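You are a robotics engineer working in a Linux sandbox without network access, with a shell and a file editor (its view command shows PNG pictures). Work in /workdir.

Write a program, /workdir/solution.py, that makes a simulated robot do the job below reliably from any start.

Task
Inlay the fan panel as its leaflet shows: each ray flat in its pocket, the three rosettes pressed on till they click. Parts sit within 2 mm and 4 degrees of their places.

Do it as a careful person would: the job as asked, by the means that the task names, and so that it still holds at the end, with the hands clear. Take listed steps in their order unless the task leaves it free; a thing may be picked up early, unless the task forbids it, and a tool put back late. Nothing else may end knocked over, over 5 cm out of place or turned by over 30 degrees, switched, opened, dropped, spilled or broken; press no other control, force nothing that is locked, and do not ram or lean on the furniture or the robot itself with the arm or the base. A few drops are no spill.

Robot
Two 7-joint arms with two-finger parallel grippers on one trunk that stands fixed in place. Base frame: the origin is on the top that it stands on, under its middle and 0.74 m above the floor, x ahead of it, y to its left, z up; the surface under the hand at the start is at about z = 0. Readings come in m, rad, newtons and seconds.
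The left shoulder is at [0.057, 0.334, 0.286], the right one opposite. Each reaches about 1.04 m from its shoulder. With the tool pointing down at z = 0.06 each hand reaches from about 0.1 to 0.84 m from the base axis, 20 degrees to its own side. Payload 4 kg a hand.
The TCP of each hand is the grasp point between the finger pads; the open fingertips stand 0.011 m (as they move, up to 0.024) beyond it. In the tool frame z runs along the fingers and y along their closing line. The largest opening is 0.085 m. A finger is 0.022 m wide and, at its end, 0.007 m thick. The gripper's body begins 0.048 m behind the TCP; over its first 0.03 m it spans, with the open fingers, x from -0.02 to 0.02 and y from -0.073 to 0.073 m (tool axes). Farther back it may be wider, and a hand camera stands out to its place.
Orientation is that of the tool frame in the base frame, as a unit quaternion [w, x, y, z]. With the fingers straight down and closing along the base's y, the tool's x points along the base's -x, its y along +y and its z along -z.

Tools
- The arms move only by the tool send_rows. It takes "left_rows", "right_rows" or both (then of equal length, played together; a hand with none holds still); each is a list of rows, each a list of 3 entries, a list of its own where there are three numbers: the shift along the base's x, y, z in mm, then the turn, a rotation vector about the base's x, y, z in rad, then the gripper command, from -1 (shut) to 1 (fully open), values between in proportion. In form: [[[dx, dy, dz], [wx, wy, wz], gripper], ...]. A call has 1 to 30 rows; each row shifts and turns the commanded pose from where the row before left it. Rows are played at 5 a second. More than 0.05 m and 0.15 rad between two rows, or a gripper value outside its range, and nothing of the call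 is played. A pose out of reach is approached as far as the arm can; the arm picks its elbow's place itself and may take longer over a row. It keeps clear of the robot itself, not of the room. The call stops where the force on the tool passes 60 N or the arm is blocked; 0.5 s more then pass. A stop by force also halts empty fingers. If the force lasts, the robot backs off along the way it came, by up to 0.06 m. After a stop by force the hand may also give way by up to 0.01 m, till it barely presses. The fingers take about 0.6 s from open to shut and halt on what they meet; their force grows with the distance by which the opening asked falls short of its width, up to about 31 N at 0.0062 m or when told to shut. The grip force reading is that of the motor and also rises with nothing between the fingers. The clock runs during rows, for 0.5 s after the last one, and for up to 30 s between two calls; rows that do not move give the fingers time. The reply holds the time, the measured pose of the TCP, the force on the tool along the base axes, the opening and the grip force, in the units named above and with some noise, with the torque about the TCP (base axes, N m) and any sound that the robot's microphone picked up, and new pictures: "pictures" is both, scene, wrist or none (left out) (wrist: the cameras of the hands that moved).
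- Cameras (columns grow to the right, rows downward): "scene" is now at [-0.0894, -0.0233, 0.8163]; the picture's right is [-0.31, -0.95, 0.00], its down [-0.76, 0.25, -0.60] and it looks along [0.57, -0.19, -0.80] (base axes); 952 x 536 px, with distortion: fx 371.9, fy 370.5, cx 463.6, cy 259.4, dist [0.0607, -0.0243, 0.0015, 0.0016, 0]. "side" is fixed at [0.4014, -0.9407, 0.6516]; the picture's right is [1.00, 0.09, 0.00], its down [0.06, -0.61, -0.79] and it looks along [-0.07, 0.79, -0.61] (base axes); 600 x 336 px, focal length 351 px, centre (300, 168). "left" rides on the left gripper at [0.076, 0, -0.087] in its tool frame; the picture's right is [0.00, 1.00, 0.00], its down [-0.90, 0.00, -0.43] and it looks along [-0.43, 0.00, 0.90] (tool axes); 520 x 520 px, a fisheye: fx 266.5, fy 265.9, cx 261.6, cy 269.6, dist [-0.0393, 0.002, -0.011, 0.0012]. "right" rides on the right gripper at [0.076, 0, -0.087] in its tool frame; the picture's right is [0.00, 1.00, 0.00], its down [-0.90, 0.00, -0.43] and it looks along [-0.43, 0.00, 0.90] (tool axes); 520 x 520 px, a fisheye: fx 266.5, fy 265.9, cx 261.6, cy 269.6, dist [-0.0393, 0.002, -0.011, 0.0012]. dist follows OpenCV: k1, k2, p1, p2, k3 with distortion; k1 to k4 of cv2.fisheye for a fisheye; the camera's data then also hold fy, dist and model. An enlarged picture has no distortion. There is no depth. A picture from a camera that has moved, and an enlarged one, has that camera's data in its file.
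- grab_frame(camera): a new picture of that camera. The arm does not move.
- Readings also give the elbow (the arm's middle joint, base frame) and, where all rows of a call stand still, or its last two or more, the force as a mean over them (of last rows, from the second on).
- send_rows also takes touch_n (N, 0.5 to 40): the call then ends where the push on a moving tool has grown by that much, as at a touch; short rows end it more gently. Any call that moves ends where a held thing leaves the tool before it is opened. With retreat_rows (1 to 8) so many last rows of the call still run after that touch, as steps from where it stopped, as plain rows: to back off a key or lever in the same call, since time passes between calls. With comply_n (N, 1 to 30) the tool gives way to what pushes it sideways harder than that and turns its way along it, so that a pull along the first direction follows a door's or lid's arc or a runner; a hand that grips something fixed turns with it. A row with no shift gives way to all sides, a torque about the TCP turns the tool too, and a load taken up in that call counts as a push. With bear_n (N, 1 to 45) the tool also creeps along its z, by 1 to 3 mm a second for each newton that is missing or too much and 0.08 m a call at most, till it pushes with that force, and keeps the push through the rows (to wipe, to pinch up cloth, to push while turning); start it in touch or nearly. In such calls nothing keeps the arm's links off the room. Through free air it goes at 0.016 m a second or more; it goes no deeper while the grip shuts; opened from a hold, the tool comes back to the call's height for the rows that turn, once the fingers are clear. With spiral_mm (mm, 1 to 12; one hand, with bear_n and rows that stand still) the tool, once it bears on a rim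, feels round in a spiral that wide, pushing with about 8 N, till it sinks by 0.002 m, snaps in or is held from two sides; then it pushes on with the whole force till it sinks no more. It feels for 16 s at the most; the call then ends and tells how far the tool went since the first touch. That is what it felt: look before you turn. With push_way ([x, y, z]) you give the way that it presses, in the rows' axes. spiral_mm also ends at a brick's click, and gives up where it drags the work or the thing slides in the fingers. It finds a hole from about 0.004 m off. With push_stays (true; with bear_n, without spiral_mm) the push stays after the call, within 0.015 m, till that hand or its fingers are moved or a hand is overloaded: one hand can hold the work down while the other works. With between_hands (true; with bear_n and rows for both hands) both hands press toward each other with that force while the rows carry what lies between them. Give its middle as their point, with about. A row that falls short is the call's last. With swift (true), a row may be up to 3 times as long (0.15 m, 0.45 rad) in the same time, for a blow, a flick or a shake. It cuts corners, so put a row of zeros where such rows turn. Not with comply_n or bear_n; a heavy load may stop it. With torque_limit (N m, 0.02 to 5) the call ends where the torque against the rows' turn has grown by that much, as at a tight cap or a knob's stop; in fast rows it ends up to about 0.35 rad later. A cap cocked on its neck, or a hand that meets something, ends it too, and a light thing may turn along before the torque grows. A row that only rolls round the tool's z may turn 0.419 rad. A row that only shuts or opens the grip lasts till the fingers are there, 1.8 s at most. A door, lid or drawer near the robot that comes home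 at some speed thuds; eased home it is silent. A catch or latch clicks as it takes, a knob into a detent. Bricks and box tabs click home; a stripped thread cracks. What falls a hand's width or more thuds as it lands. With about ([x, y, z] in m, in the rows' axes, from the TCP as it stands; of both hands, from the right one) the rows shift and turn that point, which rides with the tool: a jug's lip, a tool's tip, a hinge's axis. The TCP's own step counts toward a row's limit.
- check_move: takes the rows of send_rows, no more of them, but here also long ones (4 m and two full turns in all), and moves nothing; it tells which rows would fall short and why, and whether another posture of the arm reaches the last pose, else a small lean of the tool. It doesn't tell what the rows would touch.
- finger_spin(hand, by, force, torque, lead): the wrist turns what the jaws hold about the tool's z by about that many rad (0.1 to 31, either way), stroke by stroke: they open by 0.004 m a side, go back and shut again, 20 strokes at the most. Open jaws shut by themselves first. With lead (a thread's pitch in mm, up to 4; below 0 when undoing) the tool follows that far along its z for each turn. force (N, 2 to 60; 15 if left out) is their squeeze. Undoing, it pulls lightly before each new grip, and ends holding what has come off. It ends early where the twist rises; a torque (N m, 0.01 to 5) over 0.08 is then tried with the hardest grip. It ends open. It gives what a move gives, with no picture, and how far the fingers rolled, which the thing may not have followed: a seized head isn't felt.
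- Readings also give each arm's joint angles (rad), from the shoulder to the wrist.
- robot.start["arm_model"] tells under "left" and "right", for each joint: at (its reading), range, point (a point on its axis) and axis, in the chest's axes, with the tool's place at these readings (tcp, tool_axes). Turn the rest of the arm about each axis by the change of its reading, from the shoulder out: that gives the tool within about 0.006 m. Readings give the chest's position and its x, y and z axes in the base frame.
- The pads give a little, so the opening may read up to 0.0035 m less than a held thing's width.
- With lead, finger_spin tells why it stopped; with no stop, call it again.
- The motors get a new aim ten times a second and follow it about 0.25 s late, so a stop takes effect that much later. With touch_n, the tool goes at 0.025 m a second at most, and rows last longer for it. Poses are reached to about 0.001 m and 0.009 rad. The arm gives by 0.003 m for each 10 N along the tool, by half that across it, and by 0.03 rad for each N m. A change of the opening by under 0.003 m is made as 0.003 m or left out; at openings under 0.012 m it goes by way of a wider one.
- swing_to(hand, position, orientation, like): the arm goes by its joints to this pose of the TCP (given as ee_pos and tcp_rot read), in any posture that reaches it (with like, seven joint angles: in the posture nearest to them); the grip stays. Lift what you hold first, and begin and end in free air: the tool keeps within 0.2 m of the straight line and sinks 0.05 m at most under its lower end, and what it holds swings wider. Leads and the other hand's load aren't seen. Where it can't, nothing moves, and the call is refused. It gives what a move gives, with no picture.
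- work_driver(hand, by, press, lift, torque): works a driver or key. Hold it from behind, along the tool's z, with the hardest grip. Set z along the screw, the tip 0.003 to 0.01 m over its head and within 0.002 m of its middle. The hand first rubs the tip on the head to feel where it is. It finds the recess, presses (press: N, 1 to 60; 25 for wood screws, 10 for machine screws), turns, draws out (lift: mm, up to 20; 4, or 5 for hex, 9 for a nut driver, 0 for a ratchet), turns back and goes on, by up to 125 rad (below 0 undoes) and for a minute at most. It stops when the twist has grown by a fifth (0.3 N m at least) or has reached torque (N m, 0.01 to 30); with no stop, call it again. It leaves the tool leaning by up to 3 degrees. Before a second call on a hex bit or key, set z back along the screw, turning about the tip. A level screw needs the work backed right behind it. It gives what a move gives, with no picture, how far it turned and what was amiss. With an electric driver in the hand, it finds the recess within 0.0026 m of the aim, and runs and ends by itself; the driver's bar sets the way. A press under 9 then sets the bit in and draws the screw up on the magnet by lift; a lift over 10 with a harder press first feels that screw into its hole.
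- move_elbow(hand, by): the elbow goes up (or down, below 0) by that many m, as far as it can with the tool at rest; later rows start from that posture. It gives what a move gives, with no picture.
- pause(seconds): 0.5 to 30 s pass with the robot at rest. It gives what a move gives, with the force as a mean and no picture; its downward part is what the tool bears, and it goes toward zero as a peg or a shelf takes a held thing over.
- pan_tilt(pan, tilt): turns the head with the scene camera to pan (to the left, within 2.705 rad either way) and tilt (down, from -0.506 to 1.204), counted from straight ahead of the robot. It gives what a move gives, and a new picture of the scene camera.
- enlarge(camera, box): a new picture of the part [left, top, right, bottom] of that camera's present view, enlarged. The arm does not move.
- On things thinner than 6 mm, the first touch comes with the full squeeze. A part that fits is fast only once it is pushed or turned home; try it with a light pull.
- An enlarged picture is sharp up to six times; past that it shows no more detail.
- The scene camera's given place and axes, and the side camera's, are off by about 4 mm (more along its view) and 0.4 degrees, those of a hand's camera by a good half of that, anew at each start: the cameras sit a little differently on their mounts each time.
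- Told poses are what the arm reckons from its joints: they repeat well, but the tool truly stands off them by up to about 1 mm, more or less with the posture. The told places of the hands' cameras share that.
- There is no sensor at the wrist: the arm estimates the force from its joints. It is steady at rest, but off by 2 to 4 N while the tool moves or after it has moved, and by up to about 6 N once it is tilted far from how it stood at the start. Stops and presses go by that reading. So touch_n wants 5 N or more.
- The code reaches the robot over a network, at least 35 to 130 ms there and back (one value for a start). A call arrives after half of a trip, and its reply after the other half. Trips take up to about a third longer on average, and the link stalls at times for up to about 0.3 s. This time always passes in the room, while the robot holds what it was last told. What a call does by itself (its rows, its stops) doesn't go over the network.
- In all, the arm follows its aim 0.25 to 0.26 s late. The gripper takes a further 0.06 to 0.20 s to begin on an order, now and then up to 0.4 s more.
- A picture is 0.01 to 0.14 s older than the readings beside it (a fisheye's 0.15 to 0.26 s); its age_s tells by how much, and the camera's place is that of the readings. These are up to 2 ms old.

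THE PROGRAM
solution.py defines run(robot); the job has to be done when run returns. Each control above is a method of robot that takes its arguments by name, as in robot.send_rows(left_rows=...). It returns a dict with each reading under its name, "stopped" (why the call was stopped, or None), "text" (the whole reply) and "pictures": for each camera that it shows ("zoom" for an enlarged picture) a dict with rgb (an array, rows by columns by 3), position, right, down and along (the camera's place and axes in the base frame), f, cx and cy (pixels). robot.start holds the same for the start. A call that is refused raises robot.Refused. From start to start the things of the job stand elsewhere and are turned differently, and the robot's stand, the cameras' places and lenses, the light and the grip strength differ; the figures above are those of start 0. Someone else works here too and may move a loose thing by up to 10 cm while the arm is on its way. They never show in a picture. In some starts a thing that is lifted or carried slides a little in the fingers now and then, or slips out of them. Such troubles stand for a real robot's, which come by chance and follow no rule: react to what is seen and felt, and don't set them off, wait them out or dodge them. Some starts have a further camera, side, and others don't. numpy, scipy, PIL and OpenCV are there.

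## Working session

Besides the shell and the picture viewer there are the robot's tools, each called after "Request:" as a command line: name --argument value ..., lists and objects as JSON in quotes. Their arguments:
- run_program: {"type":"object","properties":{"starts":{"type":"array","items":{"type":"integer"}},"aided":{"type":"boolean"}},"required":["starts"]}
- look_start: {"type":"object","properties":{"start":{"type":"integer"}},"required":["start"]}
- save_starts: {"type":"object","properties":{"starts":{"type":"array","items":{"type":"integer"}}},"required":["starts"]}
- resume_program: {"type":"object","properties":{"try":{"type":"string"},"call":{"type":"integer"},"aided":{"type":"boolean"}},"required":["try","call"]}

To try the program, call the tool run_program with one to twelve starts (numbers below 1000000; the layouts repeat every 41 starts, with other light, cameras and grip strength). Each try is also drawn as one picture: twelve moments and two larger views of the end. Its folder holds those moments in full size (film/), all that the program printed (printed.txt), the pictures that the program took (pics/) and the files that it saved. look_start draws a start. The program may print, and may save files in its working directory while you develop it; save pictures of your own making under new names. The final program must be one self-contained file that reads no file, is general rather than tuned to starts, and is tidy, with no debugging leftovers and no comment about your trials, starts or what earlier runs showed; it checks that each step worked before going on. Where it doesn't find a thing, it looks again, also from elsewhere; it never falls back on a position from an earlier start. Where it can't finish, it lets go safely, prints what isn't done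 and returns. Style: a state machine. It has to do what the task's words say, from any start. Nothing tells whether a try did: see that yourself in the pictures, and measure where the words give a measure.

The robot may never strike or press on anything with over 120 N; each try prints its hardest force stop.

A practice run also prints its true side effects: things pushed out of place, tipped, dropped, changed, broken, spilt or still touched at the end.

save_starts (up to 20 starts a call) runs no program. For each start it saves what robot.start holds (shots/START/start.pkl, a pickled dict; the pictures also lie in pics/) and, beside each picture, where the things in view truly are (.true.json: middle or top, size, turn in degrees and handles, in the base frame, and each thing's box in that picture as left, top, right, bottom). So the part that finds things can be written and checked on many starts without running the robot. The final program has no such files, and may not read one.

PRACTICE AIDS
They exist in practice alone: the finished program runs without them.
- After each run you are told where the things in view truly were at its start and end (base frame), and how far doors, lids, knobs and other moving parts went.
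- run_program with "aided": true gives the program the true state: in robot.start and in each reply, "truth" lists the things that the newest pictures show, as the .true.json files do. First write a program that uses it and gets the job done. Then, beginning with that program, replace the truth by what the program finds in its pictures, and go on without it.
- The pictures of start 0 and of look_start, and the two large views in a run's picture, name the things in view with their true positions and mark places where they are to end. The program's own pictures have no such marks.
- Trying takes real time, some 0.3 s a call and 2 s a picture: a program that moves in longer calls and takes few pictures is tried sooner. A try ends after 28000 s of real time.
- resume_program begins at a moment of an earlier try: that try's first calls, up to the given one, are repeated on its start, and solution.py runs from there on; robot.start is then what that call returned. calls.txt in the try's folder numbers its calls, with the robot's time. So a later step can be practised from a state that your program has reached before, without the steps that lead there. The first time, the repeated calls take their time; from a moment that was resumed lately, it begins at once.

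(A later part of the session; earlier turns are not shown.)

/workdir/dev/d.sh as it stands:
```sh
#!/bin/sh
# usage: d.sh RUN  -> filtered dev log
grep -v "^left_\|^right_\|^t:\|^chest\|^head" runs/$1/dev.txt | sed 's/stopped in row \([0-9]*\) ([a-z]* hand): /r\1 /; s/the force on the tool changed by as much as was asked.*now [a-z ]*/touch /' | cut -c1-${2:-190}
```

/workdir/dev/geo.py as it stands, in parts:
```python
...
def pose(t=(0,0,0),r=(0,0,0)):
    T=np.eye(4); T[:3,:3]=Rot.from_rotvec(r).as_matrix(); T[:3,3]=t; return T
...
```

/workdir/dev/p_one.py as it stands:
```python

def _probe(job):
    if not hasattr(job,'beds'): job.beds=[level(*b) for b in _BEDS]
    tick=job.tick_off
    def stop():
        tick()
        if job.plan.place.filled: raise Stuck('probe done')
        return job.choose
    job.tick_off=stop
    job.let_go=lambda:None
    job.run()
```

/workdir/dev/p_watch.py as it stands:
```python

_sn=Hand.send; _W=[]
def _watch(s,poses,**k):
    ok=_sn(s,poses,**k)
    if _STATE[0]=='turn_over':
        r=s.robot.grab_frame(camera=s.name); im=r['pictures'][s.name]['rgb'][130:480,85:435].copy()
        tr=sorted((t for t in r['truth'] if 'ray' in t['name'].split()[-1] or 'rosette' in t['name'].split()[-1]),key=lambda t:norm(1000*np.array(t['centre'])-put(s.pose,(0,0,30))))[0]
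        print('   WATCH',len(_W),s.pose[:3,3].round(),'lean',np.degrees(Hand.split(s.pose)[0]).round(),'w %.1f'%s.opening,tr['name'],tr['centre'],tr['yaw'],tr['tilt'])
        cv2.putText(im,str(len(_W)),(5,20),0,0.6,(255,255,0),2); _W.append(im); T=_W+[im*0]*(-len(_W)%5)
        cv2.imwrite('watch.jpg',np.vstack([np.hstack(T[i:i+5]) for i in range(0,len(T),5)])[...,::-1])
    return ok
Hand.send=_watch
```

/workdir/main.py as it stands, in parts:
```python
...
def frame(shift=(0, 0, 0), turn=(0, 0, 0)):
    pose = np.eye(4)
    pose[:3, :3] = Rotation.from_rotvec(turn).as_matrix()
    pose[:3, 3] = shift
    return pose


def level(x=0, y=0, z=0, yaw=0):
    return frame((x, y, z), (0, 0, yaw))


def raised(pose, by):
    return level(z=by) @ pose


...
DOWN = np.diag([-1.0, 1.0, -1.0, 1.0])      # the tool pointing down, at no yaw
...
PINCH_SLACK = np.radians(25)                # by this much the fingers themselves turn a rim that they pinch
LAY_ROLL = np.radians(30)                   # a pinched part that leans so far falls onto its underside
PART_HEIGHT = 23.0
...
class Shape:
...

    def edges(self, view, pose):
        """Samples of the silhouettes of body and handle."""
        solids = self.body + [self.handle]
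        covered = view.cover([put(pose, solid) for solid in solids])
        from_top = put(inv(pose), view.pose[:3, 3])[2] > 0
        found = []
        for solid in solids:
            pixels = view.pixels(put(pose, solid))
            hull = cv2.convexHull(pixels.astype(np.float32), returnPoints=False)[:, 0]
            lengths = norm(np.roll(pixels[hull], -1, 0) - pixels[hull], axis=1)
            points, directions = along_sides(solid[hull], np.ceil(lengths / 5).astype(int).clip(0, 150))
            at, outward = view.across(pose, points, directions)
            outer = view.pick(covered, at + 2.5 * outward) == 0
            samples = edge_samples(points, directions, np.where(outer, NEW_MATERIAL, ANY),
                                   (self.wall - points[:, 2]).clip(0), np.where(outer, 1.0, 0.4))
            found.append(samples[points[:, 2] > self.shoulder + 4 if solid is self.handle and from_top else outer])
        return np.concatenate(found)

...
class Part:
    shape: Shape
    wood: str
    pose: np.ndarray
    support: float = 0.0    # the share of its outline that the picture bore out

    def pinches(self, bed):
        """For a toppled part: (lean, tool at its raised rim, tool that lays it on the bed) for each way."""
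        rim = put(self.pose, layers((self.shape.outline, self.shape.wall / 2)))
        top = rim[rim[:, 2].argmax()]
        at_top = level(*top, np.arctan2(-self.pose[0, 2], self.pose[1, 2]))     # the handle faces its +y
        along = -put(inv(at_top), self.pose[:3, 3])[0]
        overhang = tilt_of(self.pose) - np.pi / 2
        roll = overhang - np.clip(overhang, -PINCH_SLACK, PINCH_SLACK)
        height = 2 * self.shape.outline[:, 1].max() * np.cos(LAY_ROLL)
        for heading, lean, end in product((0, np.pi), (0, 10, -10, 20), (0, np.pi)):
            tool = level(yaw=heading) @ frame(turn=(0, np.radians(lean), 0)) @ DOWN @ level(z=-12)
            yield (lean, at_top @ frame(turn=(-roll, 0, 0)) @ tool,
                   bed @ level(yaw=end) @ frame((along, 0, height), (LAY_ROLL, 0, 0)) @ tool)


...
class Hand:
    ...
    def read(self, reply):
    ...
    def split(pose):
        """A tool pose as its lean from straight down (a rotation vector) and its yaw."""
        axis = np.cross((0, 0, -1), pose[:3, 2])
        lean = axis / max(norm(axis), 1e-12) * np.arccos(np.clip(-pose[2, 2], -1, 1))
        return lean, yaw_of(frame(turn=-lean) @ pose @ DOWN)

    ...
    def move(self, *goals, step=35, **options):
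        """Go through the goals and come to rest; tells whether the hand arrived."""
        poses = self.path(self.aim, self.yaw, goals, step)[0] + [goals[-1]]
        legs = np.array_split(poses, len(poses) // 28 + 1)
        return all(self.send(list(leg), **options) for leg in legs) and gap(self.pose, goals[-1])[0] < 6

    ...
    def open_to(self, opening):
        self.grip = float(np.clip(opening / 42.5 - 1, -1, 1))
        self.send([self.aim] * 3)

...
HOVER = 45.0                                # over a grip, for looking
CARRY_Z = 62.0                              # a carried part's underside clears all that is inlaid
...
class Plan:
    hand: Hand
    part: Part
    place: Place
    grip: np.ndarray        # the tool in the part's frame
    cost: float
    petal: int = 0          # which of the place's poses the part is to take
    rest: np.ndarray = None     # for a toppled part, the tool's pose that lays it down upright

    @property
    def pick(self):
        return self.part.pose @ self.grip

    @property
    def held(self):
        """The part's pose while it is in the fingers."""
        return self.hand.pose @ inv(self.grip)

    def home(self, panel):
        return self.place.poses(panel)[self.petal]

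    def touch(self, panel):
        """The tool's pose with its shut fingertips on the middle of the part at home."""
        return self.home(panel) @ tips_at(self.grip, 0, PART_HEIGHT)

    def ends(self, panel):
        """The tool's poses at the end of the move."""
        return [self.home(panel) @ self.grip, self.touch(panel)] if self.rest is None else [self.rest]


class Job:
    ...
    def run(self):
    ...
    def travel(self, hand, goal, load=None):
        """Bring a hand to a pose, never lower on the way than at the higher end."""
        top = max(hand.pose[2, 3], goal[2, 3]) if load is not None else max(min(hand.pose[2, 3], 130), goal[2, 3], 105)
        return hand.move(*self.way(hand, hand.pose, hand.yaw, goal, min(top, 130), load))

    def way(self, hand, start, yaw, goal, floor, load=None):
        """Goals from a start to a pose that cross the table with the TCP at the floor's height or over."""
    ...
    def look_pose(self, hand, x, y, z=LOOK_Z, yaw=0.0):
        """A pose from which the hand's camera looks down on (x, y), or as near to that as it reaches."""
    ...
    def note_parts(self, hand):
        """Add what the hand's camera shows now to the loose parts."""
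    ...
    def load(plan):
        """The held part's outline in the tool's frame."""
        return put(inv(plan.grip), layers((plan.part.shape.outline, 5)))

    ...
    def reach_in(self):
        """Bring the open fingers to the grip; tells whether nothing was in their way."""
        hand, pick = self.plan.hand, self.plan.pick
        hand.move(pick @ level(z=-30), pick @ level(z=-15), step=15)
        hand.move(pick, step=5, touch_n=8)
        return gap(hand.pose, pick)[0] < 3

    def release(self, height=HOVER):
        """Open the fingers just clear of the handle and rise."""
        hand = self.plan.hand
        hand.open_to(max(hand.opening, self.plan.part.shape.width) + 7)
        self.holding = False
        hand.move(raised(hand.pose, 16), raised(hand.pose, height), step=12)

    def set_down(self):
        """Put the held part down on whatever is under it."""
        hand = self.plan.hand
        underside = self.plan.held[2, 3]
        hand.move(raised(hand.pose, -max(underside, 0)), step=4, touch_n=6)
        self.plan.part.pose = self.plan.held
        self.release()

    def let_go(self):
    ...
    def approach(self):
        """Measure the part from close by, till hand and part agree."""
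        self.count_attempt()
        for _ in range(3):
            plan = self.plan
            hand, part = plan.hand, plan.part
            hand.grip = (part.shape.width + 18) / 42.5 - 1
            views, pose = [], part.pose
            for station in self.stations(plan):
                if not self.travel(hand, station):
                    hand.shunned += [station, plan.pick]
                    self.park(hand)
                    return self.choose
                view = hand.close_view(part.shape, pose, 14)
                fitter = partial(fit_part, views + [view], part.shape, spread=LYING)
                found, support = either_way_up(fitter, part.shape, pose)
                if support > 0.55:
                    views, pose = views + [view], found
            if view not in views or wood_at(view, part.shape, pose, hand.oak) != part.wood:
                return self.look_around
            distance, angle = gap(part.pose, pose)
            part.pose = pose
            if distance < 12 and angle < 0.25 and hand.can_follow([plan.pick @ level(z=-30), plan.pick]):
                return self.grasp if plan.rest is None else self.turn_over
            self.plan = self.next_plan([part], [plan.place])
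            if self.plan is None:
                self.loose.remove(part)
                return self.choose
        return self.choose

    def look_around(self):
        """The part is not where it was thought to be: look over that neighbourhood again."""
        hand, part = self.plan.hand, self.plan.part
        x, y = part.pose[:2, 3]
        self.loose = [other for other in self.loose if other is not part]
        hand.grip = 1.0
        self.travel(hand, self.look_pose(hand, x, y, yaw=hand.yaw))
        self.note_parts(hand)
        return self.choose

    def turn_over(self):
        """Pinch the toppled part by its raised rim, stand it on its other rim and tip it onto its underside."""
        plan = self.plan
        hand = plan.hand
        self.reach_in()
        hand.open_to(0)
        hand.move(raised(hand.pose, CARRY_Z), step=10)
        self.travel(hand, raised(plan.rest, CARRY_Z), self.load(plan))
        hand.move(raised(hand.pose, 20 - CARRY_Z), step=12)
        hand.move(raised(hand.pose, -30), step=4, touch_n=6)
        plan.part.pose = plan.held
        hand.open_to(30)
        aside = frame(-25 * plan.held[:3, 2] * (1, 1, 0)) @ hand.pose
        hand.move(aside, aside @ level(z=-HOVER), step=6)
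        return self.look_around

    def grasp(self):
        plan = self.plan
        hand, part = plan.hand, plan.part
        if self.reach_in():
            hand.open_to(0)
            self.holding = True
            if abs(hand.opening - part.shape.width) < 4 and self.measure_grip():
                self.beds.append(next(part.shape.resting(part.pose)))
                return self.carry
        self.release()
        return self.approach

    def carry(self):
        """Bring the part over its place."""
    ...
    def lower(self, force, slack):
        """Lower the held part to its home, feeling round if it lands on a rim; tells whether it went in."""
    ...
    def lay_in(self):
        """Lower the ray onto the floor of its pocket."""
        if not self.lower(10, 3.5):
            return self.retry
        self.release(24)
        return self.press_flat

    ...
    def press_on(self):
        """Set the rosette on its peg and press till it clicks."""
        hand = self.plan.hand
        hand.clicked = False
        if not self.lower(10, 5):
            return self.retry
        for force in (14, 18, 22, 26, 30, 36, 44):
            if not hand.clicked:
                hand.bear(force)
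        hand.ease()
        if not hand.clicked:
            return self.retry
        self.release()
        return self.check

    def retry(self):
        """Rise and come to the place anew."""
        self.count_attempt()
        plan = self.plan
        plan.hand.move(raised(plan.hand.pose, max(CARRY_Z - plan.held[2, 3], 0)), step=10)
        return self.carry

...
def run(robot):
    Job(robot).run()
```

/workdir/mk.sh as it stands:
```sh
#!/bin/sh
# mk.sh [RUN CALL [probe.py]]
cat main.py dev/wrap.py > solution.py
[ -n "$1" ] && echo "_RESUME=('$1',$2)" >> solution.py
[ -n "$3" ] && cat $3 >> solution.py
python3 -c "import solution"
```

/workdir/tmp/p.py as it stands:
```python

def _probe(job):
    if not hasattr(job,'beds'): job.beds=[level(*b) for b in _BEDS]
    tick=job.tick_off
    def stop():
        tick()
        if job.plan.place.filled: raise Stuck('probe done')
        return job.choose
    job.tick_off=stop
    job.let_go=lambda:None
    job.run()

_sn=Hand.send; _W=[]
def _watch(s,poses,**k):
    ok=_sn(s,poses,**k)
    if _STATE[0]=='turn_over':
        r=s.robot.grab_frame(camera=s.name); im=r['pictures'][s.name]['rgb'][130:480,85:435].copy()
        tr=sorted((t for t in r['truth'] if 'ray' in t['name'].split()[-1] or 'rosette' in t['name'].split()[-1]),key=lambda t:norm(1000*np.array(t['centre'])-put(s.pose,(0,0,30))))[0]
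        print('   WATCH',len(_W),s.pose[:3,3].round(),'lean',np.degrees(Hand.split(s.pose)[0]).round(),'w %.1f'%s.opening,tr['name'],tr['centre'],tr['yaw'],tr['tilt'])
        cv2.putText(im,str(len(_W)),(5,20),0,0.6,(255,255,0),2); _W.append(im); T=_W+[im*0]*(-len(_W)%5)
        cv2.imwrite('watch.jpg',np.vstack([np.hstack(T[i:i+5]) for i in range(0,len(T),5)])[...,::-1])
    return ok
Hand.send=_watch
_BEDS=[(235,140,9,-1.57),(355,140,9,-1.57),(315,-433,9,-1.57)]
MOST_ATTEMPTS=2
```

```bash
cd /workdir && grep WATCH runs/030*/dev.txt
```

```text
   WATCH 0 [312.  65.  63.] lean [-17.   7.   0.] w 38.1 cherry ray [0.269, 0.054, 0.017] -11.0 136
   WATCH 1 [310.  61.  49.] lean [-18.   7.   0.] w 38.1 cherry ray [0.269, 0.054, 0.017] -11.0 136
   WATCH 2 [311.  60.  50.] lean [-18.   7.   0.] w 12.9 cherry ray [0.269, 0.054, 0.017] -11.0 133
   WATCH 3 [311.  60. 112.] lean [-18.   7.   0.] w 11.5 cherry ray [0.27, 0.057, 0.077] -11.0 120
   WATCH 4 [241. 175. 119.] lean [ 0. 30.  0.] w 11.5 cherry ray [0.219, 0.138, 0.086] 90.0 71
   WATCH 5 [240. 175.  77.] lean [ 0. 30.  0.] w 11.5 cherry ray [0.219, 0.137, 0.044] 90.0 71
   WATCH 6 [241. 175.  66.] lean [ 0. 30.  0.] w 11.1 cherry ray [0.219, 0.137, 0.033] 90.0 70
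   WATCH 7 [241. 175.  66.] lean [ 0. 30.  0.] w 30.0 cherry ray [0.181, 0.126, 0.012] 83.0 180
   WATCH 8 [288. 175. 105.] lean [ 0. 30.  0.] w 30.0 lime ray [0.295, 0.14, 0.021] 90.0 0
```

View /workdir/runs/030_start7/watch.jpg

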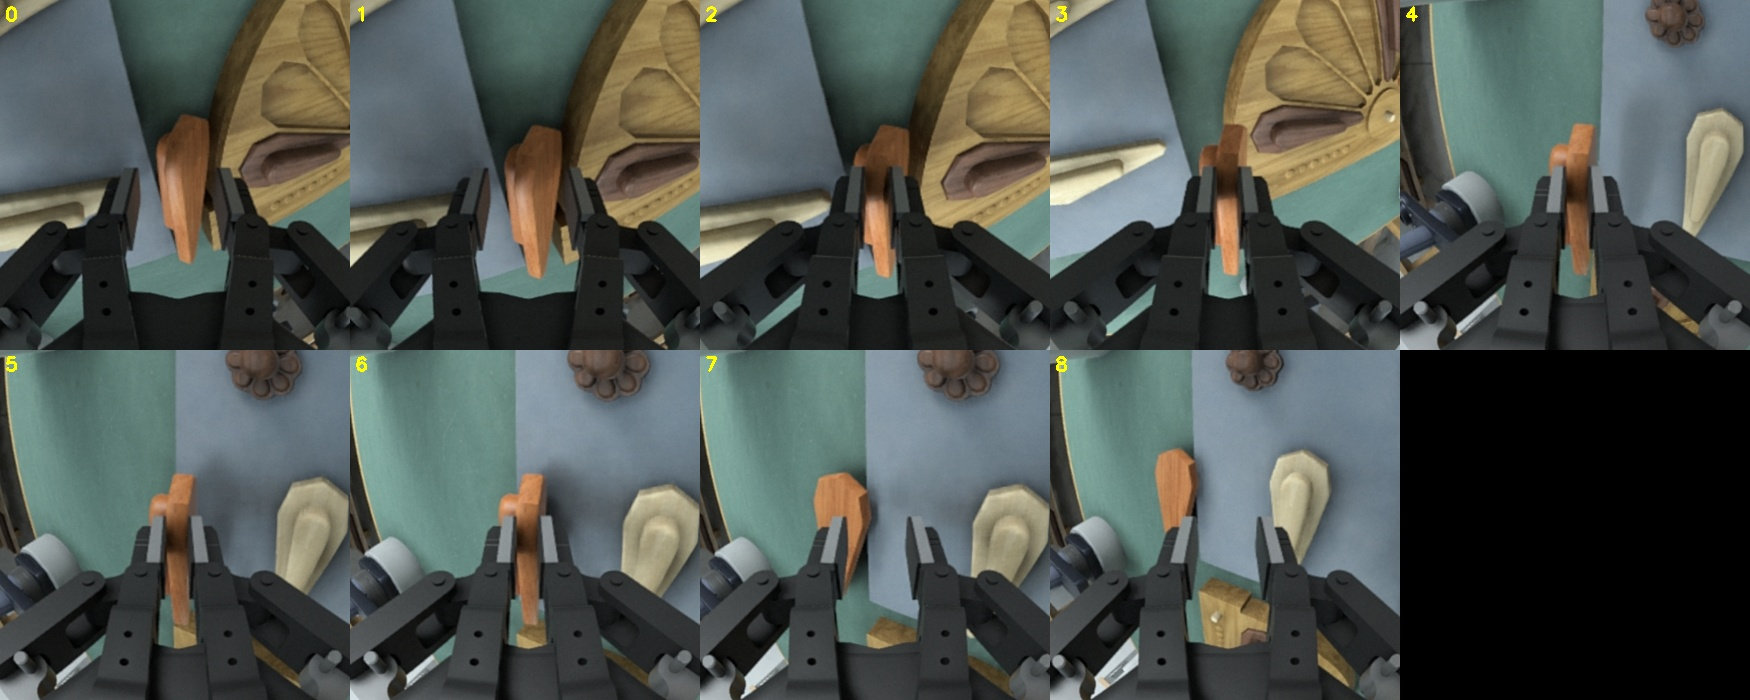

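```bash
cd /workdir && head -3 runs/029_start7/calls.txt | cut -c1-150; tail -1 runs/029_start7/calls.txt | cut -c1-150; python3 - <<'EOF'
s=open('main.py').read()
def rep(a,b,n=1):
    global s
    assert s.count(a)==n,(a,s.count(a))
    s=s.replace(a,b)
rep("LAY_ROLL = np.radians(30) ","LAY_ROLL = np.radians(48) ")
rep('''        height = 2 * self.shape.outline[:, 1].max() * np.cos(LAY_ROLL)
''','''        across, height = self.shape.half_width * np.array([1 - 2 * np.sin(LAY_ROLL), 2 * np.cos(LAY_ROLL)])
''')
rep("frame((along, 0, height), (LAY_ROLL, 0, 0))","frame((along, across, height), (LAY_ROLL, 0, 0))")
rep('''    def edges(self, view, pose):
        """Samples of the silhouettes''','''    @property
    def half_width(self):
        return self.outline[:, 1].max()

    def edges(self, view, pose):
        """Samples of the silhouettes''')
rep('''        hand.open_to(30)
        aside = frame(-25 * plan.held[:3, 2] * (1, 1, 0)) @ hand.pose
        hand.move(aside, aside @ level(z=-HOVER), step=6)
        return self.look_around
''','''        hand.open_to(hand.opening + 8)
        hand.move(hand.pose @ level(z=-HOVER), step=6)
        return self.look_around

    def tip(self):
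        """Stroke down over the rim of a part that offered no handle: that tips it if it balances upside down."""
        hand, pick = self.plan.hand, self.plan.pick
        over = raised(pick @ level(y=self.plan.part.shape.half_width - 15), 8)
        hand.grip = -1.0
        hand.move(raised(over, 15), over, step=8)
        hand.move(raised(over @ level(y=26), -19), step=4, touch_n=10)
        hand.move(raised(hand.pose, HOVER), step=12)
        return self.look_around
''')
rep('''                return self.grasp if plan.rest is None else self.turn_over
''','''                return self.turn_over if plan.rest is not None else self.tip if part.missed else self.grasp
''')
rep('''                return self.carry
        self.release()
        return self.approach
''','''                return self.carry
        part.missed = True
        self.release()
        return self.approach
''')
rep('''    support: float = 0.0    # the share of its outline that the picture bore out
''','''    support: float = 0.0    # the share of its outline that the picture bore out
    missed: bool = False    # whether the fingers failed to take its handle
''')
rep("stand it on its other rim and tip it onto its underside","and lean it on its other rim to fall flat")
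open('main.py','w').write(s)
EOF
sed -i "s/if _STATE\[0\]=='turn_over'/if _STATE[0] in('turn_over','tip')/" dev/p_watch.py
(cat dev/p_one.py dev/p_watch.py; echo "MOST_ATTEMPTS=9") > tmp/p.py; ./mk.sh 029_start7 223 tmp/p.py
```

```text
1 0.1 s grab_frame
2 4.6 s send_rows
3 6.4 s swing_to
328 419.9 s send_rows
```

Request:
resume_program --try "029_start7" --call 223 --aided true

```text
start 7: the program ran to its end; ended at 401 s after 82 calls; force stops 0; side effects: none; picture: runs/031_start7/film.png
truly, at the start (base frame, m): fan panel middle [0.322, -0.146, 0.021], turned -90.0 degrees; walnut ray middle [0.355, 0.14, 0.021], turned -90.0 degrees; lime ray middle [0.218, -0.413, 0.021], turned -84.0 degrees; cherry ray middle [0.235, 0.14, 0.021], turned -90.0 degrees; lime ray middle [0.415, 0.14, 0.021], turned 90.0 degrees; walnut ray middle [0.42, -0.521, 0.021], turned 2.0 degrees; lime ray middle [0.571, -0.482, 0.012], turned -155.0 degrees; cherry ray middle [0.315, -0.433, 0.021], turned -90.0 degrees; lime ray middle [0.295, 0.14, 0.021], turned 90.0 degrees; walnut ray middle [0.518, 0.171, 0.021], turned 139.0 degrees; large rosette middle [0.254, -0.598, 0.02], turned -85.0 degrees; small rosette middle [0.255, 0.26, 0.02], turned -90.0 degrees; small rosette middle [0.378, 0.259, 0.02], turned 145.0 degrees; ray board middle [0.355, 0.185, 0.005], turned -90.0 degrees; fan panel leaflet middle [0.62, -0.15, 0.133], turned -90.0 degrees; duster middle [0.557, 0.392, 0.018], its own corners [[0.616, 0.449, 0.003], [0.659, 0.372, 0.007], [0.42, 0.34, 0.001], [0.588, 0.465, 0.009]], 31% lying open
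truly, at the end (base frame, m): fan panel middle [0.322, -0.146, 0.021], turned -90.0 degrees; walnut ray middle [0.279, -0.244, 0.032], turned -80.0 degrees; lime ray middle [0.218, -0.413, 0.021], turned -84.0 degrees; cherry ray middle [0.337, -0.081, 0.032], turned 40.0 degrees; lime ray middle [0.415, 0.14, 0.021], turned 90.0 degrees; walnut ray middle [0.361, -0.145, 0.032], turned 0.0 degrees; lime ray middle [0.571, -0.482, 0.012], turned -155.0 degrees; cherry ray middle [0.337, -0.21, 0.032], turned -40.0 degrees; lime ray middle [0.295, 0.14, 0.021], turned 90.0 degrees; walnut ray middle [0.278, -0.048, 0.032], turned 80.0 degrees; large rosette middle [0.254, -0.598, 0.02], turned -85.0 degrees; small rosette middle [0.255, 0.26, 0.02], turned -90.0 degrees; small rosette middle [0.378, 0.259, 0.02], turned 145.0 degrees; rosette board middle [0.355, -0.485, 0.005], turned -90.0 degrees; fan panel leaflet middle [0.62, -0.15, 0.133], turned -90.0 degrees; ray board middle [0.355, 0.185, 0.005], turned -90.0 degrees
Stopping: probe done
Not done: lime ray in pocket 2, lime ray in pocket 4, lime ray in pocket 6, lime ray in pocket 8, large rosette, right small rosette, left small rosette
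```

```bash
cd /workdir && grep "WATCH\|^\[" runs/031*/dev.txt | cut -c1-150
```

```text
[297 c223] look_around 
[299 c225] choose 
[307 c228] approach right cherry ray in pocket 7 cost 4 from [187. 133.   9.] lean 10
[314 c233] grasp 
[322 c238] approach right cherry ray in pocket 7 cost 4 from [188. 133.  13.] lean 1
[325 c243] tip 
   WATCH 0 [195. 151.  57.] lean [ 0. -0.  0.] w 0.0 cherry ray [0.188, 0.133, 0.012] 89.0 180
   WATCH 1 [222. 150.  38.] lean [ 0. -0.  0.] w 0.0 cherry ray [0.177, 0.131, 0.012] 82.0 136
   WATCH 2 [222. 149.  83.] lean [ 0. -0.  0.] w 0.0 cherry ray [0.177, 0.131, 0.012] 82.0 136
[331 c249] look_around 
[333 c251] choose 
[341 c254] approach left cherry ray in pocket 7 cost 0 from [168. 133.  24.] lean 19
[347 c259] turn_over 
   WATCH 3 [204. 165.  58.] lean [-1. 21.  0.] w 38.5 cherry ray [0.177, 0.131, 0.012] 82.0 136
   WATCH 4 [199. 164.  45.] lean [-1. 21.  0.] w 38.5 cherry ray [0.177, 0.131, 0.012] 82.0 136
   WATCH 5 [198. 165.  47.] lean [-1. 22.  0.] w 13.7 cherry ray [0.179, 0.132, 0.012] 83.0 135
   WATCH 6 [198. 165. 109.] lean [-1. 22.  0.] w 11.5 cherry ray [0.183, 0.132, 0.07] 84.0 122
   WATCH 7 [228. 134. 108.] lean [-0. 36.  0.] w 11.5 cherry ray [0.177, 0.135, 0.094] -10.0 94
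   WATCH 8 [254. 106. 108.] lean [ 0. 48.  0.] w 11.5 cherry ray [0.221, 0.139, 0.083] -85.0 52
   WATCH 9 [254. 107.  66.] lean [ 0. 48.  0.] w 11.5 cherry ray [0.221, 0.139, 0.041] -85.0 52
   WATCH 10 [255. 106.  54.] lean [ 0. 48.  0.] w 11.1 cherry ray [0.221, 0.138, 0.031] -84.0 46
   WATCH 11 [254. 106.  53.] lean [ 0. 48.  0.] w 18.9 cherry ray [0.221, 0.138, 0.027] -84.0 42
   WATCH 12 [287. 106.  84.] lean [ 0. 48.  0.] w 18.9 cherry ray [0.232, 0.138, 0.021] -85.0 0
[372 c279] look_around 
[374 c281] choose 
[374 c282] approach left cherry ray in pocket 7 cost 4 from [232. 137.   8.] lean 1
[379 c287] grasp 
[384 c291] carry 
[388 c293] align 
[390 c297] lay_in 
[397 c302] press_flat 
[401 c305] tick_off 
```

```bash
cd /workdir && (cat dev/p_one.py dev/p_watch.py; echo "_BEDS=[(235,290,9,-1.57),(355,290,9,-1.57),(415,290,9,1.57),(315,-283,9,-1.57),(497,-313,9,-1.6)]") > tmp/p.py; ./mk.sh 028_start18 316 tmp/p.py; grep -n "\] carry" runs/026_start1/dev.txt | tail -3; grep "approach.*rosette" runs/026_start1/dev.txt
```

```text
317:[340 c268] carry 
347:[375 c294] carry 
377:[412 c322] carry 
[329 c261] approach right large rosette cost 0 from [ 267. -610.    6.] lean 11
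[367 c287] approach left left small rosette cost 29 from [295. 261.   5.] lean 8
[402 c315] approach right right small rosette cost 25 from [223. 251.   4.] lean 24
```

Request:
resume_program --try "028_start18" --call 316 --aided true

```text
start 18: the program ran to its end; ended at 748 s after 185 calls; force stops 0; side effects: sun ray1 is still touched; picture: runs/032_start18/film.png
truly, at the start (base frame, m): fan panel middle [0.313, -0.001, 0.021], turned -89.0 degrees; walnut ray middle [0.355, 0.29, 0.021], turned -90.0 degrees; lime ray middle [0.245, -0.283, 0.021], turned 90.0 degrees; cherry ray middle [0.235, 0.29, 0.021], turned -90.0 degrees; lime ray middle [0.415, 0.29, 0.021], turned 90.0 degrees; walnut ray middle [0.382, -0.413, 0.021], turned 96.0 degrees; lime ray middle [0.497, -0.313, 0.021], turned -95.0 degrees; cherry ray middle [0.315, -0.283, 0.021], turned -90.0 degrees; lime ray middle [0.295, 0.29, 0.021], turned 90.0 degrees; walnut ray middle [0.475, 0.29, 0.021], turned -90.0 degrees; large rosette middle [0.208, -0.431, 0.02], turned 160.0 degrees; small rosette middle [0.255, 0.41, 0.02], turned -90.0 degrees; small rosette middle [0.345, 0.41, 0.02], turned -90.0 degrees; ray board middle [0.355, 0.335, 0.005], turned -90.0 degrees; duster middle [0.557, 0.542, 0.018], its own corners [[0.616, 0.599, 0.003], [0.658, 0.522, 0.007], [0.42, 0.49, 0.001], [0.587, 0.615, 0.009]], 31% lying open; fan panel leaflet middle [0.625, 0.081, 0.133], turned -90.0 degrees
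truly, at the end (base frame, m): fan panel middle [0.313, -0.002, 0.021], turned -90.0 degrees; walnut ray middle [0.27, -0.1, 0.032], turned -80.0 degrees; lime ray middle [0.346, 0.031, 0.054], turned 21.0 degrees; cherry ray middle [0.329, -0.065, 0.032], turned -40.0 degrees; lime ray middle [0.301, 0.085, 0.032], turned 60.0 degrees; walnut ray middle [0.269, 0.096, 0.032], turned 80.0 degrees; lime ray middle [0.302, -0.088, 0.032], turned -59.0 degrees; cherry ray middle [0.328, 0.062, 0.032], turned 41.0 degrees; lime ray middle [0.357, 0.03, 0.031], turned 20.0 degrees; walnut ray middle [0.352, -0.001, 0.032], turned 1.0 degrees; large rosette middle [0.208, -0.431, 0.02], turned 160.0 degrees; small rosette middle [0.255, 0.41, 0.02], turned -90.0 degrees; small rosette middle [0.345, 0.41, 0.02], turned -90.0 degrees; fan panel leaflet middle [0.625, 0.081, 0.133], turned -90.0 degrees; ray board middle [0.355, 0.335, 0.005], turned -90.0 degrees; rosette board middle [0.355, -0.335, 0.005], turned -90.0 degrees
Stopping: the lime ray in pocket 6 won't go home
Not done: lime ray in pocket 4, lime ray in pocket 6, large rosette, right small rosette, left small rosette
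```

```bash
cd /workdir && grep "WATCH\|^\[" runs/032*/dev.txt | cut -c1-150
```

```text
[392 c316] lost 
[392 c316] look_around 
[393 c318] choose 
[402 c321] approach left lime ray in pocket 4 cost 23 from [341.  31.  30.] lean 6
[415 c331] turn_over 
   WATCH 0 [360.  68.  77.] lean [-19. -11.  -0.] w 37.9 lime ray [0.339, 0.034, 0.033] 27.0 136
   WATCH 1 [361.  67.  73.] lean [-19. -11.  -0.] w 37.9 lime ray [0.339, 0.034, 0.033] 27.0 136
   WATCH 2 [361.  67.  73.] lean [-19. -11.  -0.] w 0.0 lime ray [0.339, 0.031, 0.032] 6.0 180
   WATCH 3 [361.  67. 135.] lean [-19. -11.  -0.] w 0.0 lime ray [0.339, 0.031, 0.032] 6.0 180
   WATCH 4 [253. 326. 108.] lean [-0. 48.  0.] w 0.0 small rosette [0.255, 0.41, 0.02] -90.0 0
   WATCH 5 [253. 325.  66.] lean [-0. 48.  0.] w 0.0 small rosette [0.255, 0.41, 0.02] -90.0 0
   WATCH 6 [253. 326.  36.] lean [-0. 48.  0.] w 0.0 small rosette [0.255, 0.41, 0.02] -90.0 0
   WATCH 7 [252. 326.  36.] lean [-0. 48.  0.] w 7.9 small rosette [0.255, 0.41, 0.02] -90.0 0
   WATCH 8 [286. 326.  65.] lean [-0. 48.  0.] w 7.9 small rosette [0.255, 0.41, 0.02] -90.0 0
[437 c349] look_around 
[439 c351] choose 
[439 c352] approach left lime ray in pocket 6 cost 22 from [ 246. -281.    8.] lean 21
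[446 c357] grasp 
[451 c361] carry 
[455 c363] align 
[456 c367] lay_in 
[478 c372] retry 
[480 c373] carry 
[481 c375] align 
[482 c379] lay_in 
[505 c384] retry 
[506 c385] carry 
[507 c387] align 
[508 c391] lay_in 
[530 c396] retry 
[532 c397] carry 
[532 c399] align 
[534 c403] lay_in 
[556 c408] retry 
[557 c409] carry 
[558 c411] align 
[560 c415] lay_in 
[582 c420] retry 
[583 c421] carry 
[584 c423] align 
[586 c427] lay_in 
[608 c432] retry 
[609 c433] carry 
[610 c435] align 
[612 c439] lay_in 
[635 c444] retry 
[636 c445] carry 
[637 c447] align 
[639 c451] lay_in 
[662 c457] retry 
[663 c458] carry 
[664 c460] align 
[666 c464] lay_in 
[689 c469] retry 
[690 c470] carry 
[691 c472] align 
[693 c476] lay_in 
[716 c482] retry 
[717 c483] carry 
[718 c485] align 
[720 c489] lay_in 
[742 c494] retry 
[743 c495] carry 
[744 c497] align 
[746 c501] retry 
```

```bash
cd /workdir && python3 - <<'EOF'
s=open('main.py').read()
def rep(a,b,n=1):
    global s
    assert s.count(a)==n,(a,s.count(a))
    s=s.replace(a,b)
rep('''        hand = plan.hand
        self.reach_in()
        hand.open_to(0)
        hand.move(raised(hand.pose, CARRY_Z), step=10)
''','''        hand = plan.hand
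        hand.open_to(plan.part.shape.wall + 19)
        self.reach_in()
        hand.open_to(0)
        hand.move(raised(hand.pose, CARRY_Z), step=10)
        if hand.opening < 1.5:
            return self.look_around
''')
rep('''        """Put the held part down on whatever is under it."""
        hand = self.plan.hand
        underside = self.plan.held[2, 3]
        hand.move(raised(hand.pose, -max(underside, 0)), step=4, touch_n=6)
        self.plan.part.pose = self.plan.held
        self.release()
''','''        """Put the held part back where it lay."""
        plan = self.plan
        hand = plan.hand
        hand.move(raised(hand.pose, 2 * CARRY_Z - plan.held[2, 3]), step=12)
        self.travel(hand, raised(plan.pick, 2 * CARRY_Z - plan.part.pose[2, 3]), self.load(plan))
        hand.move(raised(hand.pose, -max(plan.held[2, 3], 0)), step=5, touch_n=6)
        plan.part.pose = plan.held
        self.release()

    def look_over(self, hand, pose):
        hand.grip = 1.0
        self.travel(hand, self.look_pose(hand, *pose[:2, 3], yaw=hand.yaw))
        self.note_parts(hand)
''')
rep('''        hand, part = self.plan.hand, self.plan.part
        x, y = part.pose[:2, 3]
        self.loose = [other for other in self.loose if other is not part]
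        hand.grip = 1.0
        self.travel(hand, self.look_pose(hand, x, y, yaw=hand.yaw))
        self.note_parts(hand)
        return self.choose
''','''        part = self.plan.part
        self.loose = [other for other in self.loose if other is not part]
        self.look_over(self.plan.hand, part.pose)
        return self.choose
''')
rep('''        hand = self.plan.hand
        self.plan.part.pose = self.plan.held
        if hand.opening > 8:
            self.set_down()
        self.holding = False
        return self.look_around
''','''        if self.plan.hand.opening > 8:
            self.set_down()
        self.plan.part.pose = self.plan.held
        self.holding = False
        return self.look_around
''')
rep('''        if not self.lower(10, 3.5):
            return self.retry
''','''        if not self.lower(10, 3.5):
            return self.blocked
''')
rep('''        if not self.lower(10, 5):
            return self.retry
''','''        if not self.lower(10, 5):
            return self.blocked
''')
rep('''    def retry(self):
''','''    def blocked(self):
        """The part did not go in. The second time, put it back and look for what lies in its way."""
        plan = self.plan
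        plan.stops += 1
        if plan.stops < 2:
            return self.retry
        self.set_down()
        self.look_over(plan.hand, plan.home(self.panel))
        return self.choose

    def retry(self):
''')
rep('''    rest: np.ndarray = None     # for a toppled part, the tool's pose that lays it down upright
''','''    rest: object = None     # for a toppled part, the tool's pose that lays it down upright
    stops: int = 0          # how often the part has stopped short of its home
''')
open('main.py','w').write(s)
EOF
(cat dev/p_one.py dev/p_watch.py; echo "_BEDS=[(235,290,9,-1.57),(355,290,9,-1.57),(415,290,9,1.57),(315,-283,9,-1.57),(497,-313,9,-1.6)]") > tmp/p.py; ./mk.sh 028_start18 316 tmp/p.py
```

```text
(no output)
```

Request:
resume_program --try "028_start18" --call 316 --aided true

```text
start 18: the program ran to its end; ended at 469 s after 60 calls; force stops 0; side effects: none; picture: runs/033_start18/film.png
truly, at the start (base frame, m): fan panel middle [0.313, -0.001, 0.021], turned -89.0 degrees; walnut ray middle [0.355, 0.29, 0.021], turned -90.0 degrees; lime ray middle [0.245, -0.283, 0.021], turned 90.0 degrees; cherry ray middle [0.235, 0.29, 0.021], turned -90.0 degrees; lime ray middle [0.415, 0.29, 0.021], turned 90.0 degrees; walnut ray middle [0.382, -0.413, 0.021], turned 96.0 degrees; lime ray middle [0.497, -0.313, 0.021], turned -95.0 degrees; cherry ray middle [0.315, -0.283, 0.021], turned -90.0 degrees; lime ray middle [0.295, 0.29, 0.021], turned 90.0 degrees; walnut ray middle [0.475, 0.29, 0.021], turned -90.0 degrees; large rosette middle [0.208, -0.431, 0.02], turned 160.0 degrees; small rosette middle [0.255, 0.41, 0.02], turned -90.0 degrees; small rosette middle [0.345, 0.41, 0.02], turned -90.0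 degrees; ray board middle [0.355, 0.335, 0.005], turned -90.0 degrees; duster middle [0.557, 0.542, 0.018], its own corners [[0.616, 0.599, 0.003], [0.658, 0.522, 0.007], [0.42, 0.49, 0.001], [0.587, 0.615, 0.009]], 31% lying open; fan panel leaflet middle [0.625, 0.081, 0.133], turned -90.0 degrees
truly, at the end (base frame, m): fan panel middle [0.313, -0.001, 0.021], turned -89.0 degrees; walnut ray middle [0.27, -0.1, 0.032], turned -80.0 degrees; lime ray middle [0.345, 0.033, 0.032], turned 21.0 degrees; cherry ray middle [0.328, -0.065, 0.032], turned -39.0 degrees; lime ray middle [0.301, 0.085, 0.032], turned 60.0 degrees; walnut ray middle [0.268, 0.097, 0.032], turned 80.0 degrees; lime ray middle [0.302, -0.088, 0.032], turned -59.0 degrees; cherry ray middle [0.327, 0.063, 0.032], turned 40.0 degrees; lime ray middle [0.237, 0.29, 0.021], turned 87.0 degrees; walnut ray middle [0.351, -0.001, 0.032], turned 1.0 degrees; large rosette middle [0.208, -0.431, 0.02], turned 160.0 degrees; small rosette middle [0.255, 0.41, 0.02], turned -90.0 degrees; small rosette middle [0.345, 0.41, 0.02], turned -90.0 degrees; fan panel leaflet middle [0.625, 0.081, 0.133], turned -90.0 degrees; ray board middle [0.355, 0.335, 0.005], turned -90.0 degrees; rosette board middle [0.355, -0.335, 0.005], turned -90.0 degrees
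Stopping: probe done
Not done: lime ray in pocket 4, large rosette, right small rosette, left small rosette
```

```bash
cd /workdir && grep "WATCH\|^\[" runs/033*/dev.txt | cut -c1-130 | head -60
```

```text
[392 c316] lost 
[392 c316] look_around 
[393 c318] choose 
[402 c321] approach left lime ray in pocket 4 cost 23 from [341.  31.  30.] lean 6
[417 c331] turn_over 
   WATCH 0 [357.  79. 107.] lean [-19.  -9.  -0.] w 28.8 cherry ray [0.328, 0.063, 0.032] 41.0 0
   WATCH 1 [360.  67.  80.] lean [-18.  -9.  -0.] w 28.8 lime ray [0.339, 0.034, 0.033] 27.0 136
   WATCH 2 [362.  65.  71.] lean [-18.  -9.  -0.] w 28.8 lime ray [0.339, 0.034, 0.033] 27.0 136
   WATCH 3 [362.  64.  72.] lean [-18.  -9.  -0.] w 12.0 lime ray [0.339, 0.034, 0.033] 27.0 136
   WATCH 4 [362.  64. 134.] lean [-18.  -9.  -0.] w 11.5 lime ray [0.338, 0.035, 0.094] 27.0 132
   WATCH 5 [254. 325. 109.] lean [-0. 48.  0.] w 11.5 lime ray [0.224, 0.29, 0.079] 89.0 65
   WATCH 6 [255. 325.  67.] lean [-0. 48.  0.] w 11.5 lime ray [0.224, 0.29, 0.038] 89.0 65
   WATCH 7 [255. 325.  62.] lean [-0. 48.  0.] w 11.5 lime ray [0.224, 0.29, 0.032] 89.0 63
   WATCH 8 [255. 325.  62.] lean [-0. 48.  0.] w 19.2 lime ray [0.225, 0.29, 0.028] 89.0 58
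   WATCH 9 [288. 324.  92.] lean [-0. 48.  0.] w 19.2 lime ray [0.237, 0.29, 0.021] 87.0 0
[440 c351] look_around 
[443 c353] choose 
[443 c354] approach left lime ray in pocket 6 cost 49 from [ 246. -281.    8.] lean 21
[450 c359] grasp 
[454 c363] carry 
[458 c365] align 
[460 c369] lay_in 
[466 c373] press_flat 
[469 c376] tick_off 
```

```bash
cd /workdir && cat > dev/p_ros.py <<'EOF'

def _probe(job):
    job.beds=[]
    carry=job.carry; done=set()
    def dropping():
        plan=job.plan; hand=plan.hand
        if plan.place.name in done: return carry()
        done.add(plan.place.name)
        if not job.beds: job.beds.append(plan.part.pose)
        hand.move(raised(hand.pose,120))
        x,y=(330,-520) if hand.side<0 else (330,200)
        yaw=hand.split(hand.pose)[1]
        goal=frame((x,y,105),(0,0,0))@frame(turn=np.radians((-88 if hand.side<0 else -88,0,0)))@level(yaw=round(yaw/np.pi)*np.pi)@DOWN
        if hand.side>0: goal=frame((x+60,y-20,105))@frame(turn=np.radians((0,-88,0)))@level(yaw=round(yaw/np.pi)*np.pi)@DOWN
        hand.move(raised(goal,60)); hand.move(goal,touch_n=8,step=10)
        hand.open_to(70); at=plan.held
        hand.move(raised(hand.pose,120)); hand.open_to(0)
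        hand.move(level(x,y,200,yaw)@DOWN)
        plan.part.pose=at; job.holding=False
        return job.look_around
    job.carry=dropping
    job.run()
EOF
(cat dev/p_ros.py dev/p_watch.py) > tmp/p.py; ./mk.sh 026_start1 268 tmp/p.py
```

```text
(no output)
```

Request:
resume_program --try "026_start1" --call 268 --aided true

```text
start 1: the program ran to its end; ended at 493 s after 108 calls; force stops 0; side effects: none; picture: runs/034_start1/film.png
truly, at the start (base frame, m): fan panel middle [0.29, -0.149, 0.021], turned -84.0 degrees; walnut ray middle [0.305, 0.14, 0.021], turned -90.0 degrees; lime ray middle [0.195, -0.433, 0.021], turned 90.0 degrees; cherry ray middle [0.185, 0.14, 0.021], turned -90.0 degrees; lime ray middle [0.365, 0.14, 0.021], turned 90.0 degrees; walnut ray middle [0.48, -0.519, 0.015], turned 91.0 degrees; lime ray middle [0.394, -0.482, 0.021], turned 85.0 degrees; cherry ray middle [0.265, -0.433, 0.021], turned -90.0 degrees; lime ray middle [0.245, 0.14, 0.021], turned 90.0 degrees; walnut ray middle [0.425, 0.14, 0.021], turned -90.0 degrees; large rosette middle [0.27, -0.609, 0.02], turned -94.0 degrees; small rosette middle [0.223, 0.25, 0.02], turned 134.0 degrees; small rosette middle [0.295, 0.26, 0.02], turned -90.0 degrees; fan panel leaflet middle [0.574, -0.156, 0.133], turned -90.0 degrees; ray board middle [0.305, 0.185, 0.005], turned -90.0 degrees; rosette board middle [0.305, -0.485, 0.005], turned -90.0 degrees
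truly, at the end (base frame, m): fan panel middle [0.291, -0.149, 0.021], turned -84.0 degrees; walnut ray middle [0.329, -0.145, 0.032], turned 6.0 degrees; lime ray middle [0.288, -0.236, 0.032], turned -54.0 degrees; cherry ray middle [0.299, -0.084, 0.032], turned 46.0 degrees; lime ray middle [0.271, -0.064, 0.032], turned 66.0 degrees; walnut ray middle [0.237, -0.056, 0.032], turned 86.0 degrees; lime ray middle [0.326, -0.18, 0.032], turned -14.0 degrees; cherry ray middle [0.312, -0.212, 0.032], turned -34.0 degrees; lime ray middle [0.319, -0.112, 0.032], turned 26.0 degrees; walnut ray middle [0.257, -0.251, 0.032], turned -74.0 degrees; large rosette middle [0.23, -0.155, 0.043], turned -84.0 degrees; small rosette middle [0.218, -0.315, 0.039], turned 6.0 degrees; small rosette middle [0.187, -0.001, 0.039], turned -84.0 degrees; rosette board middle [0.305, -0.485, 0.005], turned -90.0 degrees; orange t-shirt middle [0.241, 0.427, 0.043], its own corners (two of the hem, then the upper outer ends) [[0.25, 0.333, 0.004], [0.224, 0.437, 0.002], [0.369, 0.347, 0.011], [0.175, 0.362, 0.001]], the middle of its top edge [0.274, 0.537, 0.004], 12% lying open; duster middle [0.507, 0.392, 0.018], its own corners [[0.566, 0.449, 0.003], [0.609, 0.372, 0.007], [0.37, 0.34, 0.001], [0.538, 0.465, 0.009]], 31% lying open
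truly, parts that move: door lever turns from 0 (shut) to 40 (open) degrees: -0 at the start, -0 to -0 on the way, -0 at the end
The fan panel is inlaid.
```

```bash
cd /workdir && dev/d.sh 034_start1 170 | awk '/truth-est/{t=$0;next} /#.*(ray|rosette) sup/{l=t" "$0; next} {if(l!=""){print l; l=""} print}' | grep -v "move True\|send\|tone\|panel sup"| sed 's/  */ /g' | cut -c1-170 | head -80
```

```text
[340 c268] carry 
 truth-est [ 0.7 0.8 -0.5] yaw -84.0 tilt 0 #0 large rosette sup 0.95 moved [0.1, -0.0, -0.3, -0.1, 0.0, 0.2] at [ 228.3 -156.8 62. ] yaw 35.6 tilt 0.1 w 30.0
[345 c270] align 
 truth-est [0.5 1. 0.2] yaw -84.0 tilt 0 #2 large rosette sup 0.97 moved [0.1, 0.1, -0.1, -0.0, -0.1, -0.0] at [ 229.5 -156. 46.3] yaw 35.5 tilt 0.0 w 30.0
[346 c274] press_on 
 move False [-0.2 -0.2 1.2] [-0. 0.1 -0.1] ('to', array([ 230., -155., 64.]), [0.148, 0.548, -0.866, 2.456, 0.956, 0.508, -2.775])
[360 c283] check 
 truth-est [0.6 0.6 0. ] yaw -84.0 tilt 0 #5 large rosette sup 0.95 moved [-0.6, 0.7, -0.5, 0.1, -0.1, 0.6] at [ 228.4 -155.6 31.5] yaw 36.4 tilt 0.2 w 37.3
[360 c285] tick_off 
[360 c285] choose 
[369 c288] approach left left small rosette cost 29 from [295. 261. 5.] lean 8
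 truth-est [-0.9 -0.8 0.3] yaw -90.0 tilt 0 #6 small rosette sup 0.93 moved [0.5, -0.5, 3.2, 2.3, -2.6, 1.0] at [295.9 260.9 8.2] yaw 45.1 tilt 0.2 w 36.7
[372 c291] grasp 
 truth-est [-0.2 -1.8 1.1] yaw -90.0 tilt 0 #7 small rosette sup 0.94 moved [-0.0, 0.5, 0.8, 0.5, -0.2, -0.2] at [295.2 261.9 8.4] yaw 45.0 tilt 0.5 w 18.9
 ['left hand out of reach, approached as far as the arm can: row 6 (row 6: joint 4 at its end (1 is at the shoulder); short by 0.005 m and 0.087 rad)', "left joints 
 move False [-67.5 60.4 -2.2] [-30.1 65.7 18.5] ('to', array([390., 180., 165.]), [-0.386, -0.021, -0.81, 2.531, 0.339, 0.288, 1.833])
 ['left hand out of reach, approached as far as the arm can: row 1 (row 1: joint 4 at its end (1 is at the shoulder); short by 0.007 m and 0.087 rad)', "left joints 
 move False [-66.5 60.2 57.9] [-30.4 65.2 18.2] ('to', array([390., 180., 105.]), [-0.387, -0.021, -0.812, 2.536, 0.363, 0.276, 1.808])
[388 c302] look_around 
 #8 parts [('ws', 337, 236, 0.98), ('ws', 222, 250, 0.93)]
[389 c304] choose 
[389 c305] approach left left small rosette cost 24 from [337. 236. 3.] lean 5
 truth-est [-0.6 -1.3 -0.1] yaw -102.0 tilt 0 #9 small rosette sup 0.94 moved [0.3, -0.5, 5.4, 4.7, -1.0, 0.3] at [337.6 236.3 8.6] yaw 32.8 tilt 0.2 w 37.5
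[393 c308] grasp 
 truth-est [-0.7 -0.4 0.8] yaw -102.0 tilt 0 #10 small rosette sup 0.91 moved [0.3, 0.2, 0.1, -0.0, 0.6, -0.0] at [337.6 236.4 8.7] yaw 32.7 tilt 0.5 w 18.9
[397 c312] carry 
 truth-est [-0.7 -1.4 0. ] yaw -84.0 tilt 1 #11 small rosette sup 0.91 moved [-0.1, 0.1, 0.0, -0.0, -0.6, -0.1] at [185.8 -1.4 62.5] yaw 50.5 tilt 0.7 w 18.9
[400 c314] align 
 truth-est [ 0.1 -1.4 0.8] yaw -84.0 tilt 0 #13 small rosette sup 0.82 moved [-0.3, -0.1, -0.3, -0.2, -0.0, -0.1] at [187.9 -0.6 40.7] yaw 50.9 tilt 0.1 w 18.9
[402 c318] press_on 
[418 c329] check 
 truth-est [-0.2 -1.5 1.1] yaw -84.0 tilt 0 #16 small rosette sup 0.84 moved [0.4, 1.0, -0.6, 0.0, -0.2, -0.1] at [187.3 0.6 26.4] yaw 50.7 tilt 0.2 w 25.9
[418 c331] tick_off 
[418 c331] choose 
[428 c334] approach right right small rosette cost 25 from [223. 251. 4.] lean 24
 truth-est [-0.6 1.3 -0.5] yaw 134.0 tilt 0 #17 small rosette sup 0.99 moved [1.1, -1.6, 5.1, -4.1, 0.6, -0.8] at [223.6 248.7 9. ] yaw -1.0 tilt 0.1 w 37.3
[434 c337] grasp 
 truth-est [-0. 0.8 0.2] yaw 134.0 tilt 2 #18 small rosette sup 0.78 moved [0.8, -0.1, -0.3, -0.3, -1.8, -0.7] at [224.3 249.2 9.3] yaw -1.4 tilt 1.6 w 18.4
[461 c349] look_around 
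 #19 parts [('ws', 318, -543, 0.97)]
[462 c351] choose 
[462 c352] approach right right small rosette cost 24 from [ 318. -543. 4.] lean 17
 truth-est [ 0.8 1.4 -0.2] yaw 13.0 tilt 0 #20 small rosette sup 0.89 moved [0.4, -0.3, 4.8, 3.3, -1.7, -0.5] at [ 318.1 -542.4 8.7] yaw 12.6 tilt 0.5 w 37.5
[466 c355] grasp 
 truth-est [0.8 1.9 0.1] yaw 13.0 tilt 2 #21 small rosette sup 0.89 moved [-0.6, -1.8, -0.1, -2.0, -0.7, 0.0] at [ 318.3 -544.3 9.4] yaw 12.8 tilt 1.9 w 18.9
[471 c359] carry 
 truth-est [1.1 1.1 0.6] yaw 5.0 tilt 1 #22 small rosette sup 0.94 moved [-0.0, 0.4, 0.1, 0.1, 0.1, -0.1] at [ 217.8 -315. 61.9] yaw 5.6 tilt 0.6 w 18.9
[474 c361] align 
 truth-est [0.7 0.9 0.8] yaw 5.0 tilt 0 #24 small rosette sup 0.77 moved [0.3, -0.0, -0.5, -0.0, -0.2, 0.0] at [ 217.3 -315.9 40.7] yaw 5.7 tilt 0.2 w 18.9
[476 c365] press_on 
[486 c372] check 
 truth-est [0.1 1.3 0.6] yaw 6.0 tilt 0 #27 small rosette sup 0.83 moved [-0.3, -0.4, -0.0, 0.0, 0.3, -0.2] at [ 217.8 -316.3 26.9] yaw 5.5 tilt 0.3 w 26.7
[486 c374] tick_off 
[486 c374] choose 
The fan panel is inlaid.
PANEL [229.8, -155.8, -0.0, 0.0, 0.0, -84.3]
```

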